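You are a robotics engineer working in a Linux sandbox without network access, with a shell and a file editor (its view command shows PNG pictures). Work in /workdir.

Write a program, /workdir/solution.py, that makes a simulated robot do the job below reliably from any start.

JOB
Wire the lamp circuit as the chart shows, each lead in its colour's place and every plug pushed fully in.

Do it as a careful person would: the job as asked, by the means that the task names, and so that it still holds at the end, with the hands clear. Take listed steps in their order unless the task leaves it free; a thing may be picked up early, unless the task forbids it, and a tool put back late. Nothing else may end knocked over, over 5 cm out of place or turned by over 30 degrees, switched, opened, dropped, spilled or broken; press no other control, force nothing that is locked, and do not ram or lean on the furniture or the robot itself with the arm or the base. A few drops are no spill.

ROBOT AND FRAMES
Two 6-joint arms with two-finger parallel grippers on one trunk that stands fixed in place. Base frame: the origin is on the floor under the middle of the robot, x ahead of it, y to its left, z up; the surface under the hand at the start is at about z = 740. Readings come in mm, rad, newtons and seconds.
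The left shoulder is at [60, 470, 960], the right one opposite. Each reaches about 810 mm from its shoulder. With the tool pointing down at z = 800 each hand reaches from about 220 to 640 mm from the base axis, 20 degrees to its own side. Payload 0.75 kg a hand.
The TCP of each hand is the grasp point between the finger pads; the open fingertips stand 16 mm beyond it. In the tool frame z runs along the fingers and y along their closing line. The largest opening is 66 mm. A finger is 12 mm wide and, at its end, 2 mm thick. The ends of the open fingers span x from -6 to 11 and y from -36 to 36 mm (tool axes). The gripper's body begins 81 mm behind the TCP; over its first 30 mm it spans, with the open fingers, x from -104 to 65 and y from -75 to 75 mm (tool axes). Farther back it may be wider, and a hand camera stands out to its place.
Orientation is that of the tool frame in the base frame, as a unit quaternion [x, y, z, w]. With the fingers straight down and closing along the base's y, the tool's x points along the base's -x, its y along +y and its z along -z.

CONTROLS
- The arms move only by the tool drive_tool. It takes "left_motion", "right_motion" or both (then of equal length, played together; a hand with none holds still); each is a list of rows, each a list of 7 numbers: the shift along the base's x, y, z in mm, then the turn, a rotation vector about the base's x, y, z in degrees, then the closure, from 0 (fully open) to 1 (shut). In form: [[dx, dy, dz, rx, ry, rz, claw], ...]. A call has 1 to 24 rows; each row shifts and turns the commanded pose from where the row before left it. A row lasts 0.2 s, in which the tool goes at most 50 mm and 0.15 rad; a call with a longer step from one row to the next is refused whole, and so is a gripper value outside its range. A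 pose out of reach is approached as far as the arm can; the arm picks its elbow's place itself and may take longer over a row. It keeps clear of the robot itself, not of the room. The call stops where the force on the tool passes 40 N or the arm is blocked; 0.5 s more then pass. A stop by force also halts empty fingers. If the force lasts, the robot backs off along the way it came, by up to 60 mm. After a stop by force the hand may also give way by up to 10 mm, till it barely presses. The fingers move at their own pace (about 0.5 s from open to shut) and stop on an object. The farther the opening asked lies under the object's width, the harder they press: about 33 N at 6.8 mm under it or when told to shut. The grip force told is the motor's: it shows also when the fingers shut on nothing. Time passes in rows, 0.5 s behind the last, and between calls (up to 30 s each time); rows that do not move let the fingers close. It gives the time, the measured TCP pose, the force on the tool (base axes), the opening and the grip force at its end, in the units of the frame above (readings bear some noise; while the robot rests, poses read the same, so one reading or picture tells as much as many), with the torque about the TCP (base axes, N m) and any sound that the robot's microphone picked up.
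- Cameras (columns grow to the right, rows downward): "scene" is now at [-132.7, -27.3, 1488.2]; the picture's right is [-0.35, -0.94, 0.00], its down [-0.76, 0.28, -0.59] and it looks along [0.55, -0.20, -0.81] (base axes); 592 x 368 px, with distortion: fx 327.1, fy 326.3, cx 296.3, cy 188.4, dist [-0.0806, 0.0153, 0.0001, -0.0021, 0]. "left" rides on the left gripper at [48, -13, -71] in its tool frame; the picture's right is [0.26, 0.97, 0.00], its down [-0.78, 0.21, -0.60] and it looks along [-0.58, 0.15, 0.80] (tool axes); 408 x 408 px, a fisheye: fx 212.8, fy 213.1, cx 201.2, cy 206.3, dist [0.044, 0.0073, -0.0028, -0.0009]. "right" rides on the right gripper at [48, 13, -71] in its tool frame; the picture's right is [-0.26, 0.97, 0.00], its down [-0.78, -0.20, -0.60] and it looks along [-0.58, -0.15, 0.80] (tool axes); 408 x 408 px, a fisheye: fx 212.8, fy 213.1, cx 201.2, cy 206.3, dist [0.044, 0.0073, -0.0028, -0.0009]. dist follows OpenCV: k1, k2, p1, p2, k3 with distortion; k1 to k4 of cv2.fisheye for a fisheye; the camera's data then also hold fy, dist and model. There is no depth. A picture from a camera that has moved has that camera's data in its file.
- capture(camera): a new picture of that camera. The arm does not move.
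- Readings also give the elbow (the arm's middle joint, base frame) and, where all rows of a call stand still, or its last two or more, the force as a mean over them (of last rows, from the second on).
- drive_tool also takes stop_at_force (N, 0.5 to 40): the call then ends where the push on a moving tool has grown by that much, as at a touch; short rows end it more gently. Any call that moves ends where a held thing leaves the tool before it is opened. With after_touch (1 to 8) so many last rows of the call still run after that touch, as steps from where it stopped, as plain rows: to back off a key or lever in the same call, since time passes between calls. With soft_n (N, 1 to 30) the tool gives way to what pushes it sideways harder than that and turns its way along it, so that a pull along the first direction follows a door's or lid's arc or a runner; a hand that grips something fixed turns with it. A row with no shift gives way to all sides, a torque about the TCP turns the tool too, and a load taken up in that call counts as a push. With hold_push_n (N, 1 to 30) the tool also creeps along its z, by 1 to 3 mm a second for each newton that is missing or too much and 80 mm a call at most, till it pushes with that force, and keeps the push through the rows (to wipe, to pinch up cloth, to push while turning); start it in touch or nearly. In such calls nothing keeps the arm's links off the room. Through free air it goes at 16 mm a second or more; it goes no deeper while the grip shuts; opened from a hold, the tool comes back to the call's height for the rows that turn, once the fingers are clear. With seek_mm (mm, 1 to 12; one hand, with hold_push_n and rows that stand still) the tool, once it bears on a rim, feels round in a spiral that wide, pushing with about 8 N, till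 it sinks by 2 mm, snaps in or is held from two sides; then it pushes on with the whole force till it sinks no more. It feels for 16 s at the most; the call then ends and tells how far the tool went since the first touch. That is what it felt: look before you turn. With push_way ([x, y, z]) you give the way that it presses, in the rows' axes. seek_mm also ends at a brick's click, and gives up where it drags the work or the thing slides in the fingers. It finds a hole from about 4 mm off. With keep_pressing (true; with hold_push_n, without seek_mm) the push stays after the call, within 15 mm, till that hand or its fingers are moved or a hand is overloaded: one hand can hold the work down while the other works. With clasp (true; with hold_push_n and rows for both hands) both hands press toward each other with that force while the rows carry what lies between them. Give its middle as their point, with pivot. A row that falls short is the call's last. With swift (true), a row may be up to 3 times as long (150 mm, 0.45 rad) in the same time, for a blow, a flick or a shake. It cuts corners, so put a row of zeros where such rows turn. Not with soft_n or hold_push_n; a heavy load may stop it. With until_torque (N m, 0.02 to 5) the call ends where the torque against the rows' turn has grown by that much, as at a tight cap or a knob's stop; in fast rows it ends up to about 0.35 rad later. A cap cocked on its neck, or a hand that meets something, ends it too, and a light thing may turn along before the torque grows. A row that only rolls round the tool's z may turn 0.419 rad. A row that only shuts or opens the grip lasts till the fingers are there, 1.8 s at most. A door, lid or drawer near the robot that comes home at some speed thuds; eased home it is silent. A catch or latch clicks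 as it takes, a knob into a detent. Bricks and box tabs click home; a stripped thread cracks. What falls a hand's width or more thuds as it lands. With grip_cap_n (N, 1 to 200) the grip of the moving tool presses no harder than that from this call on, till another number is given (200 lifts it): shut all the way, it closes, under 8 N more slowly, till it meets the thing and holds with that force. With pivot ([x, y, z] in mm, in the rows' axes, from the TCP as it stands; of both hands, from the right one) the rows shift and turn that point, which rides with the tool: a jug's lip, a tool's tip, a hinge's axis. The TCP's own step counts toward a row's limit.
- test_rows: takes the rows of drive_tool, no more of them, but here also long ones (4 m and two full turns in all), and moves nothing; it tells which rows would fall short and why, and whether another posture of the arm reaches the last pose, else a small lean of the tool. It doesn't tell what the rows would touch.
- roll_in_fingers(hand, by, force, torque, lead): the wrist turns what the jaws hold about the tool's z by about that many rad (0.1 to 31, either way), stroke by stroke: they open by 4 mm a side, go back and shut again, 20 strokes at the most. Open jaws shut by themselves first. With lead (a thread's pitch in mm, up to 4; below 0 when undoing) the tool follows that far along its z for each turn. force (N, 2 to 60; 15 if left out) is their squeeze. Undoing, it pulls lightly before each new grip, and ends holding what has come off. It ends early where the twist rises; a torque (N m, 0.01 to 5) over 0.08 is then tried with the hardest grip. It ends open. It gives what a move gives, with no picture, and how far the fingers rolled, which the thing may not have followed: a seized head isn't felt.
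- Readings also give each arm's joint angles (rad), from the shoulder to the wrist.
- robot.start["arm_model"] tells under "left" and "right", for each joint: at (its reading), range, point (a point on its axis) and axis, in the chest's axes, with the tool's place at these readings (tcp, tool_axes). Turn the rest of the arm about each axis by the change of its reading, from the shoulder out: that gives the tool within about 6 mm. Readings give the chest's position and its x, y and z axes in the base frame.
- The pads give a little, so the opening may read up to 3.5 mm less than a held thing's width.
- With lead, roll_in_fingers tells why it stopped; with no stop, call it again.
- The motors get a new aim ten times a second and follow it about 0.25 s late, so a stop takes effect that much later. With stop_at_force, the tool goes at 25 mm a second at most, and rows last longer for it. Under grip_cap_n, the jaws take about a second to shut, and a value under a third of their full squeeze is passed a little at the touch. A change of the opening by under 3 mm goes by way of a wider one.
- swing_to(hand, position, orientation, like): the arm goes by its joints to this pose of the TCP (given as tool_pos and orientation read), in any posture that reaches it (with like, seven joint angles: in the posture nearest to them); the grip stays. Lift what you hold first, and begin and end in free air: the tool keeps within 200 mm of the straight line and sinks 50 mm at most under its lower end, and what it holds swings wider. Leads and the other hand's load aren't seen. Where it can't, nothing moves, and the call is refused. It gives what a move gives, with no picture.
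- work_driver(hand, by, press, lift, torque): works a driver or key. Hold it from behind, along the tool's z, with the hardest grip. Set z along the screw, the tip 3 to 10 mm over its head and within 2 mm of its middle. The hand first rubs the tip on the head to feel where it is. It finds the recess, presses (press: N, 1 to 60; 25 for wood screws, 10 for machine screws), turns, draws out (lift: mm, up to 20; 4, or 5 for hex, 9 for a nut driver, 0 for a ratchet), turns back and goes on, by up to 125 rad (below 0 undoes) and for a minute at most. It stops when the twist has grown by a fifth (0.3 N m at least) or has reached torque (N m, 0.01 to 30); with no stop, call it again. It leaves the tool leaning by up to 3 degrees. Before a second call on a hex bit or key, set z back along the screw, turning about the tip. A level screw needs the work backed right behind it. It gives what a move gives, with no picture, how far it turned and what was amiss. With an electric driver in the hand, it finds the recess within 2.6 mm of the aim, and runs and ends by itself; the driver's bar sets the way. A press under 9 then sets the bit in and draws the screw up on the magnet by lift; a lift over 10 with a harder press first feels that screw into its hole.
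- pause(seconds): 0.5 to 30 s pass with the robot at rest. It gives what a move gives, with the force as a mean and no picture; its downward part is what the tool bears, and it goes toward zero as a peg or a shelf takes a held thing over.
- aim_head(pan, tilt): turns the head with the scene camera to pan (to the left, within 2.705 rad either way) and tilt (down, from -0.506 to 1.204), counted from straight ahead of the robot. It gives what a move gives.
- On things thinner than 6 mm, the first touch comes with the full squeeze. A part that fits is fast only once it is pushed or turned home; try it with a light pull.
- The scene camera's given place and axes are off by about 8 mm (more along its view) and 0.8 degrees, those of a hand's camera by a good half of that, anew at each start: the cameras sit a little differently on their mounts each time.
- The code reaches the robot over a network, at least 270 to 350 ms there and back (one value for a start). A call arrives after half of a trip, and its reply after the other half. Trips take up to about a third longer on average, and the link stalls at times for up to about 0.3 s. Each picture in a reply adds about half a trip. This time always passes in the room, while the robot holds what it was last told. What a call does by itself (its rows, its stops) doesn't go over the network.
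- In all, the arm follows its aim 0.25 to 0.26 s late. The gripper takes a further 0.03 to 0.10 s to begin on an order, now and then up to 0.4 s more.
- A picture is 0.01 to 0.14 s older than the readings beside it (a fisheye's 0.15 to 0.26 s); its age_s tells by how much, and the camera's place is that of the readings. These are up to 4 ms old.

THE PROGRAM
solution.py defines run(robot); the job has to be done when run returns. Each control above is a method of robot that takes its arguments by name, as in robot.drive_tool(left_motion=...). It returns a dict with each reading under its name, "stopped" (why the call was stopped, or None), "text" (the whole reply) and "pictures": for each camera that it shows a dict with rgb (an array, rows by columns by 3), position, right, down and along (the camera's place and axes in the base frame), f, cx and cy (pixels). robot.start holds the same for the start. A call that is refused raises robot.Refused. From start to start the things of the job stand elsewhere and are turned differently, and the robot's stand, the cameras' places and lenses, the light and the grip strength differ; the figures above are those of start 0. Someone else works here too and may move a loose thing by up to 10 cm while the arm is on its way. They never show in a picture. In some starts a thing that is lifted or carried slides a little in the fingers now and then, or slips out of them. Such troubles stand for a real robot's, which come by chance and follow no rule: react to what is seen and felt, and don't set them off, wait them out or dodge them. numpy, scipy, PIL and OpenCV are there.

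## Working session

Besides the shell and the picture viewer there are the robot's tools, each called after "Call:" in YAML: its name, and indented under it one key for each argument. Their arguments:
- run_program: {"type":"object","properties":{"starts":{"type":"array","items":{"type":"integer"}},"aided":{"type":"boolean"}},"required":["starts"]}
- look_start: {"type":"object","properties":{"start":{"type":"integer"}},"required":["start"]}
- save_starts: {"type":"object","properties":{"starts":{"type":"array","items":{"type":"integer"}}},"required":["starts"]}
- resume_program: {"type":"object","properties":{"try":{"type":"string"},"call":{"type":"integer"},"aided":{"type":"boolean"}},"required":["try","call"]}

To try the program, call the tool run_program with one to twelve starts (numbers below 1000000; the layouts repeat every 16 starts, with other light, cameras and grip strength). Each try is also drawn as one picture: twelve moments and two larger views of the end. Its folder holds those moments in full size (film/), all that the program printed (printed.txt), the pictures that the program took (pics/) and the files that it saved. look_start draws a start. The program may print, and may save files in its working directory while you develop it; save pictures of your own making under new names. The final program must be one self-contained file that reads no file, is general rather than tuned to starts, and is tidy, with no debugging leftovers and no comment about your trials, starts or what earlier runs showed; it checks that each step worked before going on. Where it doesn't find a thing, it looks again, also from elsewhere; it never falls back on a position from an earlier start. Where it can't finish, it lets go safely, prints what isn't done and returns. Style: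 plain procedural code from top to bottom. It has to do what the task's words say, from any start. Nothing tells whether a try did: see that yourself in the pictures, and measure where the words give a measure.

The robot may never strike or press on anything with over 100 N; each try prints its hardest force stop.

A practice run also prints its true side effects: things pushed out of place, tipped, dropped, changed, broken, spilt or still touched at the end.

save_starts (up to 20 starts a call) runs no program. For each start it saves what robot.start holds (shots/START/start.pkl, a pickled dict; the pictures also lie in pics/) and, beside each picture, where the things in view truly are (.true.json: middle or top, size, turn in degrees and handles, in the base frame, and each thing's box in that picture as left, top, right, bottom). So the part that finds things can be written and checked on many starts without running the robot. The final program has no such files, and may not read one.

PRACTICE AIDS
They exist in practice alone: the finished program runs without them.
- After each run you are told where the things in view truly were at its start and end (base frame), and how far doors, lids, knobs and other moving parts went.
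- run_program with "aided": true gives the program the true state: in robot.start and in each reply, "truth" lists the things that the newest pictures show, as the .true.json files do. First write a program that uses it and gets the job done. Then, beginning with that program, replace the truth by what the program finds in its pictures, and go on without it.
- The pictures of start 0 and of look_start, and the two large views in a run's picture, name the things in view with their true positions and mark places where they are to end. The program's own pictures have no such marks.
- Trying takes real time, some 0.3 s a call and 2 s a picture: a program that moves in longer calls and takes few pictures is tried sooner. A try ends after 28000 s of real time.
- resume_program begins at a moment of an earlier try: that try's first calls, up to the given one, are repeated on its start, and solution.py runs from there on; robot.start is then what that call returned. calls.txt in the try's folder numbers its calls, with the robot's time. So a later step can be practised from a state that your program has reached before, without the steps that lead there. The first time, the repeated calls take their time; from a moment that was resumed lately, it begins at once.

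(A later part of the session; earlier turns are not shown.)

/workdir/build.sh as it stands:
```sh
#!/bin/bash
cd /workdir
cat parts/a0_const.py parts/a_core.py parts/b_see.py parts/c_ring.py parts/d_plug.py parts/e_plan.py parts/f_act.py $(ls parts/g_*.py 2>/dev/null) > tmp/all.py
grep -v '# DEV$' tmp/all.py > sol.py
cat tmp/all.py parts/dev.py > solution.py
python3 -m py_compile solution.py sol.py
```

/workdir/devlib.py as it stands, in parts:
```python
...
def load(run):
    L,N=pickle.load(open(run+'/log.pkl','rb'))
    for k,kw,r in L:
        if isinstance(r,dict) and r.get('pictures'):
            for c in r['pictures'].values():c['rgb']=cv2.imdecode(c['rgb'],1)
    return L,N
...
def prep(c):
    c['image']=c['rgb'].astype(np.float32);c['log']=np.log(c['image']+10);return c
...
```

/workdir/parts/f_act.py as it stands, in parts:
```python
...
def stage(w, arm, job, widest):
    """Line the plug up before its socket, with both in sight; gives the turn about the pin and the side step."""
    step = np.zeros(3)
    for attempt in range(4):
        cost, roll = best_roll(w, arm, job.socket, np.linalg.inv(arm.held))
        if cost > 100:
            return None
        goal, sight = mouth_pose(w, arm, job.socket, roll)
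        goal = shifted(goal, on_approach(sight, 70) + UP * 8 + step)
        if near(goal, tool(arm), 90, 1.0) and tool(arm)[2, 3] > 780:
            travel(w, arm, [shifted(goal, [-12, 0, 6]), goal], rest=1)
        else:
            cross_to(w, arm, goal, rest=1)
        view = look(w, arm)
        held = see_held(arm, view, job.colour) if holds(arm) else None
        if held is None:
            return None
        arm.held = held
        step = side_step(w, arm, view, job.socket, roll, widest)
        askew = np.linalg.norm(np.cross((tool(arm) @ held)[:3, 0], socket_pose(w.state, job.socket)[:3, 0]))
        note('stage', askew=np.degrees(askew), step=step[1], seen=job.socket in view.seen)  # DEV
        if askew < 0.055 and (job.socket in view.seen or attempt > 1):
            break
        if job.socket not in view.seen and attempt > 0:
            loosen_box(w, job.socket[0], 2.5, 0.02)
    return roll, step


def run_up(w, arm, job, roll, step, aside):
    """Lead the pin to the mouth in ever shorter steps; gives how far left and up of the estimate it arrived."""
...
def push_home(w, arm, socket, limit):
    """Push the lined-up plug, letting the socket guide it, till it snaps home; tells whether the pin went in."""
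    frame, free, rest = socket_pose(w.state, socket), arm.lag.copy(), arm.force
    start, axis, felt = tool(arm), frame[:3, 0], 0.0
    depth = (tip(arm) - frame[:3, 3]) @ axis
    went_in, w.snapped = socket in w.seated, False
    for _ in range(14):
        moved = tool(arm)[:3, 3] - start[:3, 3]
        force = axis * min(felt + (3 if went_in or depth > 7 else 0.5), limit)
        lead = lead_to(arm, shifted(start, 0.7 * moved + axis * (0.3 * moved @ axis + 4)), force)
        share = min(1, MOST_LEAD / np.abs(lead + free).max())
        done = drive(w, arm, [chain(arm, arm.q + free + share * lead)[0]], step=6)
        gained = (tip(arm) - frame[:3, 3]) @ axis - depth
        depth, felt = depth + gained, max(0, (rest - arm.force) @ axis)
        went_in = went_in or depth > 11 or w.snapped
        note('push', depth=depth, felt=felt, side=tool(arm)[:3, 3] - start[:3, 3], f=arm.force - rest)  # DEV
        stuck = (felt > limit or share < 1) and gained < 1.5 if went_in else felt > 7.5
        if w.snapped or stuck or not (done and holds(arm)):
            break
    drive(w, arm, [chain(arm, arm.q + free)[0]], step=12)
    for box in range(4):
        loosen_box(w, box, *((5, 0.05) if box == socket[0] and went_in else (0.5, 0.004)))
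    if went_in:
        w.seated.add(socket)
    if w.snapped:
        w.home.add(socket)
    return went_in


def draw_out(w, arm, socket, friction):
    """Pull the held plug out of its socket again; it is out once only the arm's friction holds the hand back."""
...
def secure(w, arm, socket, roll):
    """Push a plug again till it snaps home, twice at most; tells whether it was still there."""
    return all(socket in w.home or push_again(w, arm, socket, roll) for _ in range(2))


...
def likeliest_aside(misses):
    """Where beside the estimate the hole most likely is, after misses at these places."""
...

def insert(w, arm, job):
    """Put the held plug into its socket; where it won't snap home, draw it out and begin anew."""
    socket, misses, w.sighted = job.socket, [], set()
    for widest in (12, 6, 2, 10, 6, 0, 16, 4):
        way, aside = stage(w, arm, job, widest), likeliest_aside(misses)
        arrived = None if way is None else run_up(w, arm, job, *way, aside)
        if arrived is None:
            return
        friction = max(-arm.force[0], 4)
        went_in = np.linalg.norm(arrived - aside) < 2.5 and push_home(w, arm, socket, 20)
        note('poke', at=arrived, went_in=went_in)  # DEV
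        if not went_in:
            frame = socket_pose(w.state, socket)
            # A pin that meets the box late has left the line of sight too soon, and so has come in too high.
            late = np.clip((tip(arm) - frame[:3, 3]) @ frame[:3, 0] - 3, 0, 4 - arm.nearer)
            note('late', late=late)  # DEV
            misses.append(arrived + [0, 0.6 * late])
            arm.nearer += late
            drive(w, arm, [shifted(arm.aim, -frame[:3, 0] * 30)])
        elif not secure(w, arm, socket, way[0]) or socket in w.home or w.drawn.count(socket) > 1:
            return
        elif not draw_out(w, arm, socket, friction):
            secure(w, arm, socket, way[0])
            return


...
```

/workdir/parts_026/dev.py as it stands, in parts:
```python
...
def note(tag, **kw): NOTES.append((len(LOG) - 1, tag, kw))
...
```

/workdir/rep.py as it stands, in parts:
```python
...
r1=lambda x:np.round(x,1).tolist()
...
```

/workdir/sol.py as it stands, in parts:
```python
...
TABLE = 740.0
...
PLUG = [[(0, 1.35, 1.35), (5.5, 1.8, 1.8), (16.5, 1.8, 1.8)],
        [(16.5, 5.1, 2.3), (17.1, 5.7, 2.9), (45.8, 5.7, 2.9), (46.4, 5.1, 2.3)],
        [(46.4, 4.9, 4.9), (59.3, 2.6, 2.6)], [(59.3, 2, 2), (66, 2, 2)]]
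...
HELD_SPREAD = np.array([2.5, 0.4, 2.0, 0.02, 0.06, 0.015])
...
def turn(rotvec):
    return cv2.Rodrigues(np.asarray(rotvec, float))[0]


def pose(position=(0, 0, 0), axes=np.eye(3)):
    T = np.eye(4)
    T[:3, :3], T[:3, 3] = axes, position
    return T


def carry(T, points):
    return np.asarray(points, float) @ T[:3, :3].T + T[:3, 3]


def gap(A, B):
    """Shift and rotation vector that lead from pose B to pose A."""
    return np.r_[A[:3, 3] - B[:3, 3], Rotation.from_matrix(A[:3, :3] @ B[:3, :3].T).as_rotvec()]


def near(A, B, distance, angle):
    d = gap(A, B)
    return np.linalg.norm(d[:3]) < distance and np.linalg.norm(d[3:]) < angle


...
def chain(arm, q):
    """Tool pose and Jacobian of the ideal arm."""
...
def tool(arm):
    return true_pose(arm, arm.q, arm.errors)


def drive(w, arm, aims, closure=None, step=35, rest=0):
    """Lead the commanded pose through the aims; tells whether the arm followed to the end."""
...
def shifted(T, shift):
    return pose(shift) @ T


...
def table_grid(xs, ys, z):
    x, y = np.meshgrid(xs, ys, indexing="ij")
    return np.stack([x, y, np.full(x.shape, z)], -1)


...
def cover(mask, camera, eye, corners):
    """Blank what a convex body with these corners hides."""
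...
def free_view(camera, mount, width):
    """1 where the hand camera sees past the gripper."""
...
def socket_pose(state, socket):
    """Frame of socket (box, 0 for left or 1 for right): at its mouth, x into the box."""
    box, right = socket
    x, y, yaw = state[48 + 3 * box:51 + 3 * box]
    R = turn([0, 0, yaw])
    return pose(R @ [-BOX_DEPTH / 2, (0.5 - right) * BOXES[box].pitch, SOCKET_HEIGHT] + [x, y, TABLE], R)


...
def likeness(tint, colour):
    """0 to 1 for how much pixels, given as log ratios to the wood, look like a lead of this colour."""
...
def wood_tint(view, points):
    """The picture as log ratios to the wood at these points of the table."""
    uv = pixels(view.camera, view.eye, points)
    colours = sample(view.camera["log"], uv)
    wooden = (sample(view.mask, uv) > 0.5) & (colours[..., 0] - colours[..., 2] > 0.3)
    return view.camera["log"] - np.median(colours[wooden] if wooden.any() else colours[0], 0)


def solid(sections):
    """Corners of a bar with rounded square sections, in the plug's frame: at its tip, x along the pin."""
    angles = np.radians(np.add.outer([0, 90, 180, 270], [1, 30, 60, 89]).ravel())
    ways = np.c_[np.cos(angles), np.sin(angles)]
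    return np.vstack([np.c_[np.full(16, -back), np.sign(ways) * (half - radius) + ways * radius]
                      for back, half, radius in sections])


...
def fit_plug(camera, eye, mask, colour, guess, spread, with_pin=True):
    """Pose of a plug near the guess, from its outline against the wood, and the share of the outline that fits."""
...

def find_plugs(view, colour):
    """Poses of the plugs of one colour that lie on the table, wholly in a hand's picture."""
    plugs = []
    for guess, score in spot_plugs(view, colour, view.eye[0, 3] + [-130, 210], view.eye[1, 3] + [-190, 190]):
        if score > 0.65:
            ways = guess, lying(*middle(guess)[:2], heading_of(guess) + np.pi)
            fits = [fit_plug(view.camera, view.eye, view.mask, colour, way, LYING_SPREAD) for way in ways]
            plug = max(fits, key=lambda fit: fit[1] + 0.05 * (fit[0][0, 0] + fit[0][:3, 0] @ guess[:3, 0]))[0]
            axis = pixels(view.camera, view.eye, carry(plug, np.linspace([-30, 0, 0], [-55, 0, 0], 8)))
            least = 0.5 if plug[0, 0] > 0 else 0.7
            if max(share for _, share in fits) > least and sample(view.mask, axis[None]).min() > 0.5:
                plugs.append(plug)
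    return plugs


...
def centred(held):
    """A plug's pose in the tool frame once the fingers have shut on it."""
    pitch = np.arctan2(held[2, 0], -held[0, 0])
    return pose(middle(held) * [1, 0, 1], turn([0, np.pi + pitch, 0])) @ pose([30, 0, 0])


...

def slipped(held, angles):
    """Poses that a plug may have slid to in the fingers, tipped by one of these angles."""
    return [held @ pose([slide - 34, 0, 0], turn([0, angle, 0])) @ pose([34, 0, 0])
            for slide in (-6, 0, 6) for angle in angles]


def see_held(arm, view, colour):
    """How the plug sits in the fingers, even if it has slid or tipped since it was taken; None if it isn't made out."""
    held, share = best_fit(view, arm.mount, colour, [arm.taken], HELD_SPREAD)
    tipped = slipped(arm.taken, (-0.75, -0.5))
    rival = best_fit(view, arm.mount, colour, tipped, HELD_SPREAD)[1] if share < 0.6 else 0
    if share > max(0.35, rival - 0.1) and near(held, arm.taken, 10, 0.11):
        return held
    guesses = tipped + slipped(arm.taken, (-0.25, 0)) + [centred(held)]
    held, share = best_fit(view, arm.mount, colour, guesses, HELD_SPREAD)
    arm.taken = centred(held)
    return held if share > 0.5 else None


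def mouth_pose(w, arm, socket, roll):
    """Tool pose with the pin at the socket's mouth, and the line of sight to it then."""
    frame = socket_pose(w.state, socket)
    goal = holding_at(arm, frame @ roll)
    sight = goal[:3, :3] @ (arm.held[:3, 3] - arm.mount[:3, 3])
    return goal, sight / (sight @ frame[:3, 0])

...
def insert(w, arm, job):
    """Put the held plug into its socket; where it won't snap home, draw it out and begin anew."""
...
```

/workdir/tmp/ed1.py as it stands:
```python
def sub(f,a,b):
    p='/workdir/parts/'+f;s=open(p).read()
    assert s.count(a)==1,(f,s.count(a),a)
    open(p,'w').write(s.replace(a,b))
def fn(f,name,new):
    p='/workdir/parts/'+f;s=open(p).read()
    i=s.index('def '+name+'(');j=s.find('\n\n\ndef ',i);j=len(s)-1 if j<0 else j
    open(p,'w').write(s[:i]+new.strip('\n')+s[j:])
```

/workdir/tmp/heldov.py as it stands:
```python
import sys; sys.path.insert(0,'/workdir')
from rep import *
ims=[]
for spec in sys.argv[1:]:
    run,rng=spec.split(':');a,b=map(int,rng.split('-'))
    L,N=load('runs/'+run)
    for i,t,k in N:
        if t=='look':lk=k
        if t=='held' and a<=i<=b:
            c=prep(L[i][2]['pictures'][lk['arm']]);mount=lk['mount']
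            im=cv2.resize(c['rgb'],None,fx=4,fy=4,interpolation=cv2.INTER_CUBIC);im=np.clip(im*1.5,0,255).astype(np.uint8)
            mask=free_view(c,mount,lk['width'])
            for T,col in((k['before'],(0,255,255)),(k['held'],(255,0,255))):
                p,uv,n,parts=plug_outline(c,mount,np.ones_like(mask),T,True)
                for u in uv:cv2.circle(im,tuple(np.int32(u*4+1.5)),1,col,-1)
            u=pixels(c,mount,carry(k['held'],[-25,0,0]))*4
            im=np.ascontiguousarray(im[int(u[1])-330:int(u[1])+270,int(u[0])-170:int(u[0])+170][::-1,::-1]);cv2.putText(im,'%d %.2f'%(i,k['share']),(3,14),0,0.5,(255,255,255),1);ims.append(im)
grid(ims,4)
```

```bash
cd /workdir; cp -r parts parts_027; cat tmp/ed1.py; cd tmp; cat > ed28.py <<'E'
from ed1 import *
fn('f_act.py','see_held','''def see_held(arm, view, colour):
    """How the plug sits in the fingers, even if it has slid or tipped since it was taken; None if it isn't made out."""
    held, share = fit_plug(view.camera, arm.mount, view.mask, colour, arm.taken, HELD_SPREAD)
    note('held', held=held, before=arm.held, share=share, colour=colour)  # DEV
    steady = share > 0.35 and near(held, arm.taken, 10, 0.11)
    if steady and share > 0.6:
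        return held
    guesses = [centred(held)] + [arm.taken @ pose([slide - 34, 0, 0], turn([0, angle, 0])) @ pose([34, 0, 0])
                                 for slide in (-6, 0, 6) for angle in (0, -0.25, -0.5, -0.75)]
    fits = [(held, share)] + [fit_plug(view.camera, arm.mount, view.mask, colour, guess, HELD_SPREAD)
                              for guess in guesses]
    merits = filled(view, colour, [tool(arm) @ fit[0] for fit in fits]) * [1 + 0.4 * fit[1] for fit in fits]
    if steady and merits.max() < 1.08 * merits[0]:
        return held
    held, share = fits[merits.argmax()]
    note('retaken', off=gap(np.linalg.inv(arm.taken) @ held, np.eye(4)) * [1, 1, 1, 57, 57, 57], share=share)  # DEV
    arm.taken = centred(held)
    return held if share > 0.4 else None
''')
s=open('../parts/f_act.py').read()
a=s.index('def slipped(');b=s.index('def see_held(')
open('../parts/f_act.py','w').write(s[:a]+s[b:])
sub('d_plug.py','''def find_plugs(''','''def filled(view, colour, plugs):
    """For each pose of a plug, how many more of the pixels within its outline have this colour than not."""
    x, y = view.eye[:2, 3]
    like = likeness(wood_tint(view, table_grid(x + np.arange(-100, 60, 4), y + np.arange(-100, 100, 4), TABLE)), colour)
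    around = np.ones((len(plugs), *like.shape), np.float32)
    for mask, plug in zip(around, plugs):
        for sections in PLUG[1:]:
            cover(mask, view.camera, view.eye, carry(plug, solid(sections)[::2]))
    return ((1 - around) * view.mask * (2 * like - 1)).sum((1, 2))


def find_plugs(''')
E
python3 ed28.py; cd ..; ./build.sh; cat > tmp/rival5.py <<'E'
import sys; sys.path.insert(0,'/workdir')
from rep import *
import sol,os,time
from multiprocessing import Pool
def one(run):
    out=[]
    try:L,N=load('runs/'+run)
    except Exception: return out
    taken=None
    for j,(i,t,k) in enumerate(N):
        if t=='look':lk=k
        if t=='shut':taken=k['held']
        if t=='regrip':taken=None
        if t=='held':
            ret=N[j+1][2] if N[j+1][1]=='retaken' else None
            if taken is not None and (k['share']<0.6 or ret):
                c=prep(L[i][2]['pictures'][lk['arm']]);mount=lk['mount']
                view=SimpleNamespace(camera=c,mask=free_view(c,mount,lk['width']),eye=lk['tool']@mount)
                arm=SimpleNamespace(mount=mount,taken=taken.copy(),held=k['before'])
                sol.tool=lambda arm:lk['tool']
                t0=time.process_time()
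                h=sol.see_held(arm,view,k['colour'])
                d=gap(np.linalg.inv(taken)@(arm.taken if h is None else h),np.eye(4))
                out.append((run,i,k['colour'],k['share'],h is None,not np.allclose(arm.taken,taken),d*[1,1,1,57,57,57],time.process_time()-t0))
            if ret is not None:
                taken=None
    return out
if __name__=='__main__':
    runs=[r for r in sorted(os.listdir('runs')) if r[:3] in sys.argv[1:]]
    with Pool(2) as p: rows=sum(p.map(one,runs),[])
    import collections
    print(len(rows),collections.Counter(r[2] for r in rows),np.mean([r[-1] for r in rows]))
    for r in rows:
        if r[4] or r[5]: print(*r[:3],'%.2f'%r[3],'NONE' if r[4] else '',r1(r[6]))
E
time python3 tmp/rival5.py 025 026 027
```

```text
def sub(f,a,b):
    p='/workdir/parts/'+f;s=open(p).read()
    assert s.count(a)==1,(f,s.count(a),a)
    open(p,'w').write(s.replace(a,b))
def fn(f,name,new):
    p='/workdir/parts/'+f;s=open(p).read()
    i=s.index('def '+name+'(');j=s.find('\n\n\ndef ',i);j=len(s)-1 if j<0 else j
    open(p,'w').write(s[:i]+new.strip('\n')+s[j:])
374 Counter({'yellow': 171, 'blue': 123, 'black': 50, 'red': 30}) 0.7695318541764704
025_start148 115 blue 0.72  [1.2, -0.6, 1.9, -0.1, -8.2, 0.2]
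025_start150 49 red 0.85  [0.4, 0.1, 3.1, -0.7, -7.6, -0.8]
025_start154 176 blue 0.56  [0.0, -0.5, 2.6, 0.1, -8.6, 0.4]
026_start149 119 blue 0.57  [-2.6, -0.4, 9.3, -0.3, -25.4, 0.2]
026_start149 157 blue 0.48  [2.3, 1.6, 14.8, -0.5, -22.7, 3.1]
026_start152 252 yellow 0.40  [-9.0, -1.1, 16.9, 1.1, -42.7, -2.0]
026_start152 254 yellow 0.43  [-5.5, -0.2, 13.6, 0.7, -34.2, -0.7]
026_start152 257 yellow 0.39  [-5.3, -0.0, 12.5, 0.4, -32.8, -0.4]
026_start152 259 yellow 0.47  [-4.9, 0.3, 12.2, 0.4, -31.9, 0.0]
026_start152 261 yellow 0.45  [-5.5, 0.1, 12.8, 0.4, -33.0, -0.2]
026_start152 263 yellow 0.41  [-5.1, 0.3, 12.9, 0.5, -33.3, -0.1]
026_start160 231 black 0.64  [-2.0, -0.1, 4.1, 0.4, -8.7, 0.3]
026_start163 209 yellow 0.46  [-5.1, 0.0, 11.5, 0.1, -26.2, -0.6]
026_start163 211 yellow 0.47  [-2.7, 0.3, 10.7, -0.1, -25.4, -0.4]
026_start163 216 yellow 0.40  [-3.1, 0.5, 6.4, 0.0, -16.0, 0.4]
026_start163 218 yellow 0.57  [-4.9, 0.0, 11.4, 0.4, -27.4, -0.6]
026_start169 264 blue 0.69  [-0.5, 0.5, 2.0, 0.4, -6.7, -0.3]
027_start170 222 red 0.67  [-0.6, -0.0, 4.1, -0.5, -9.4, -1.0]
027_start173 312 yellow 0.33  [-3.3, -0.6, 9.4, -0.3, -29.1, -0.1]
027_start176 247 black 0.64  [0.5, -0.4, 4.4, 0.2, -9.8, 0.3]
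real	2m37.643s
user	4m58.840s
sys	0m6.995s
```

```bash
cd /workdir; python3 tmp/heldov.py 026_start149:150-163; python3 - <<'E'
import cv2
im=cv2.imread('/workdir/tmp/a.png');cv2.imwrite('/workdir/tmp/a.png',cv2.resize(im,None,fx=0.7,fy=0.7,interpolation=cv2.INTER_AREA))
E
```

```text
(no output)
```

View /workdir/tmp/a.png

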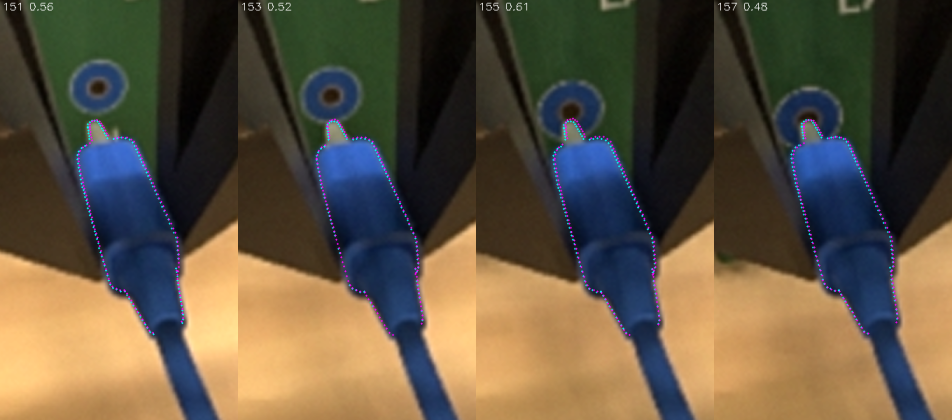

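```bash
cd /workdir/tmp; cat > ed29.py <<'E'
from ed1 import *
fn('f_act.py','see_held','''def see_held(w, arm, view, job):
    """How the plug sits in the fingers, even if it has slid or tipped since it was taken; None if it isn't made out."""
    held, share = fit_plug(view.camera, arm.mount, view.mask, job.colour, arm.taken, HELD_SPREAD)
    note('held', held=held, before=arm.held, share=share, colour=job.colour)  # DEV
    steady = share > 0.35 and near(held, arm.taken, 10, 0.11)
    if steady and share > 0.6:
        return held
    guesses = [centred(held)] + [arm.taken @ pose([slide - 34, 0, 0], turn([0, angle, 0])) @ pose([34, 0, 0])
                                 for slide in (-6, 0, 6) for angle in (0, -0.25, -0.5, -0.75)]
    fits = [(held, share)] + [fit_plug(view.camera, arm.mount, view.mask, job.colour, guess, HELD_SPREAD)
                              for guess in guesses]
    ring = carry(socket_pose(w.state, job.socket), solid([(0, 9, 9)]))
    areas = filled(view, job.colour, [tool(arm) @ fit[0] for fit in fits], ring)
    merits = areas * [1 + 0.4 * fit[1] for fit in fits]
    if steady and merits.max() < 1.08 * merits[0]:
        return held
    held, share = fits[merits.argmax()]
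    note('retaken', off=gap(np.linalg.inv(arm.taken) @ held, np.eye(4)) * [1, 1, 1, 57, 57, 57], share=share)  # DEV
    arm.taken = centred(held)
    return held if share > 0.4 else None
''')
fn('d_plug.py','filled','''def filled(view, colour, plugs, ring):
    """For each pose of a plug, how many more pixels within its outline have this colour than not, beside a ring."""
    x, y = view.eye[:2, 3]
    like = likeness(wood_tint(view, table_grid(x + np.arange(-100, 60, 4), y + np.arange(-100, 100, 4), TABLE)), colour)
    votes, around = view.mask * (2 * like - 1), np.ones((len(plugs), *like.shape), np.float32)
    cover(votes, view.camera, view.eye, ring)
    for mask, plug in zip(around, plugs):
        for sections in PLUG[1:]:
            cover(mask, view.camera, view.eye, carry(plug, solid(sections)[::2]))
    return ((1 - around) * votes).sum((1, 2))
''')
s=open('../parts/f_act.py').read()
print(s.count('see_held(arm, view, job.colour)'))
s=s.replace('see_held(arm, view, job.colour)','see_held(w, arm, view, job)')
open('../parts/f_act.py','w').write(s)
sub('f_act.py','''    drive(w, arm, [chain(arm, arm.q + free)[0]], step=12)
    for box in range(4):''','''    drive(w, arm, [chain(arm, arm.q + free)[0]], step=12)
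    if not went_in:
        arm.nearer = np.clip(arm.nearer + 0.7 * (depth - 3.5), 0, 3)
        note('late', nearer=arm.nearer)  # DEV
    for box in range(4):''')
fn('f_act.py','insert','''def insert(w, arm, job):
    """Put the held plug into its socket; where it won't snap home, draw it out and begin anew."""
    socket, misses, w.sighted = job.socket, [], set()
    for widest in (12, 6, 2, 10, 0, 16):
        # Going on along the line of sight to a pin that is nearer than it looks also brings it lower.
        lower = np.array([0, 0.6 * arm.nearer])
        way, aside = stage(w, arm, job, widest), likeliest_aside([miss + lower for miss in misses])
        arrived = None if way is None else run_up(w, arm, job, *way, aside)
        if arrived is None:
            return
        friction = max(-arm.force[0], 4)
        went_in = np.linalg.norm(arrived - aside) < 2.5 and push_home(w, arm, socket, 20)
        note('poke', at=arrived, went_in=went_in)  # DEV
        if not went_in:
            misses.append(arrived - lower)
            drive(w, arm, [shifted(arm.aim, -socket_pose(w.state, socket)[:3, 0] * 30)])
        elif not secure(w, arm, socket, way[0]) or socket in w.home or w.drawn.count(socket) > 1:
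            return
        elif not draw_out(w, arm, socket, friction):
            secure(w, arm, socket, way[0])
            return
''')
E
python3 ed29.py; cd ..; ./build.sh; sed -i 's/h=sol.see_held(arm,view,k\[.colour.\])/h=sol.see_held(SimpleNamespace(state=lk["state"]),arm,view,SimpleNamespace(colour=k["colour"],socket=sock))/; s/        if t==.look.:lk=k/        if t=="look":lk=k\n        if t=="plan":sock=k["socket"]/' tmp/rival5.py; time python3 tmp/rival5.py 025 026 027
```

```text
2
374 Counter({'yellow': 171, 'blue': 123, 'black': 50, 'red': 30}) 0.8344427864839578
025_start148 115 blue 0.72  [1.2, -0.6, 1.9, -0.1, -8.2, 0.2]
025_start150 49 red 0.85  [0.4, 0.1, 3.1, -0.7, -7.6, -0.8]
025_start154 176 blue 0.56  [0.0, -0.5, 2.6, 0.1, -8.6, 0.4]
026_start149 119 blue 0.57  [-2.6, -0.4, 9.3, -0.3, -25.4, 0.2]
026_start152 252 yellow 0.40  [-9.0, -1.1, 16.9, 1.1, -42.7, -2.0]
026_start152 254 yellow 0.43  [-5.5, -0.2, 13.6, 0.7, -34.2, -0.7]
026_start152 257 yellow 0.39  [-5.3, -0.0, 12.5, 0.4, -32.8, -0.4]
026_start152 259 yellow 0.47  [-4.9, 0.3, 12.2, 0.4, -31.9, 0.0]
026_start152 261 yellow 0.45  [-5.5, 0.1, 12.8, 0.4, -33.0, -0.2]
026_start152 263 yellow 0.41  [-5.1, 0.3, 12.9, 0.5, -33.3, -0.1]
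026_start160 231 black 0.64  [-2.0, -0.1, 4.1, 0.4, -8.7, 0.3]
026_start163 209 yellow 0.46  [-5.1, 0.0, 11.5, 0.1, -26.2, -0.6]
026_start163 211 yellow 0.47  [-2.7, 0.3, 10.7, -0.1, -25.4, -0.4]
026_start163 216 yellow 0.40  [-3.1, 0.5, 6.4, 0.0, -16.0, 0.4]
026_start163 218 yellow 0.57  [-4.9, 0.0, 11.4, 0.4, -27.4, -0.6]
026_start169 264 blue 0.69  [-0.5, 0.5, 2.0, 0.4, -6.7, -0.3]
027_start170 222 red 0.67  [-0.6, -0.0, 4.1, -0.5, -9.4, -1.0]
027_start173 312 yellow 0.33  [-3.3, -0.6, 9.4, -0.3, -29.1, -0.1]
027_start176 247 black 0.64  [0.5, -0.4, 4.4, 0.2, -9.8, 0.3]
real	2m50.710s
user	5m25.231s
sys	0m6.734s
```

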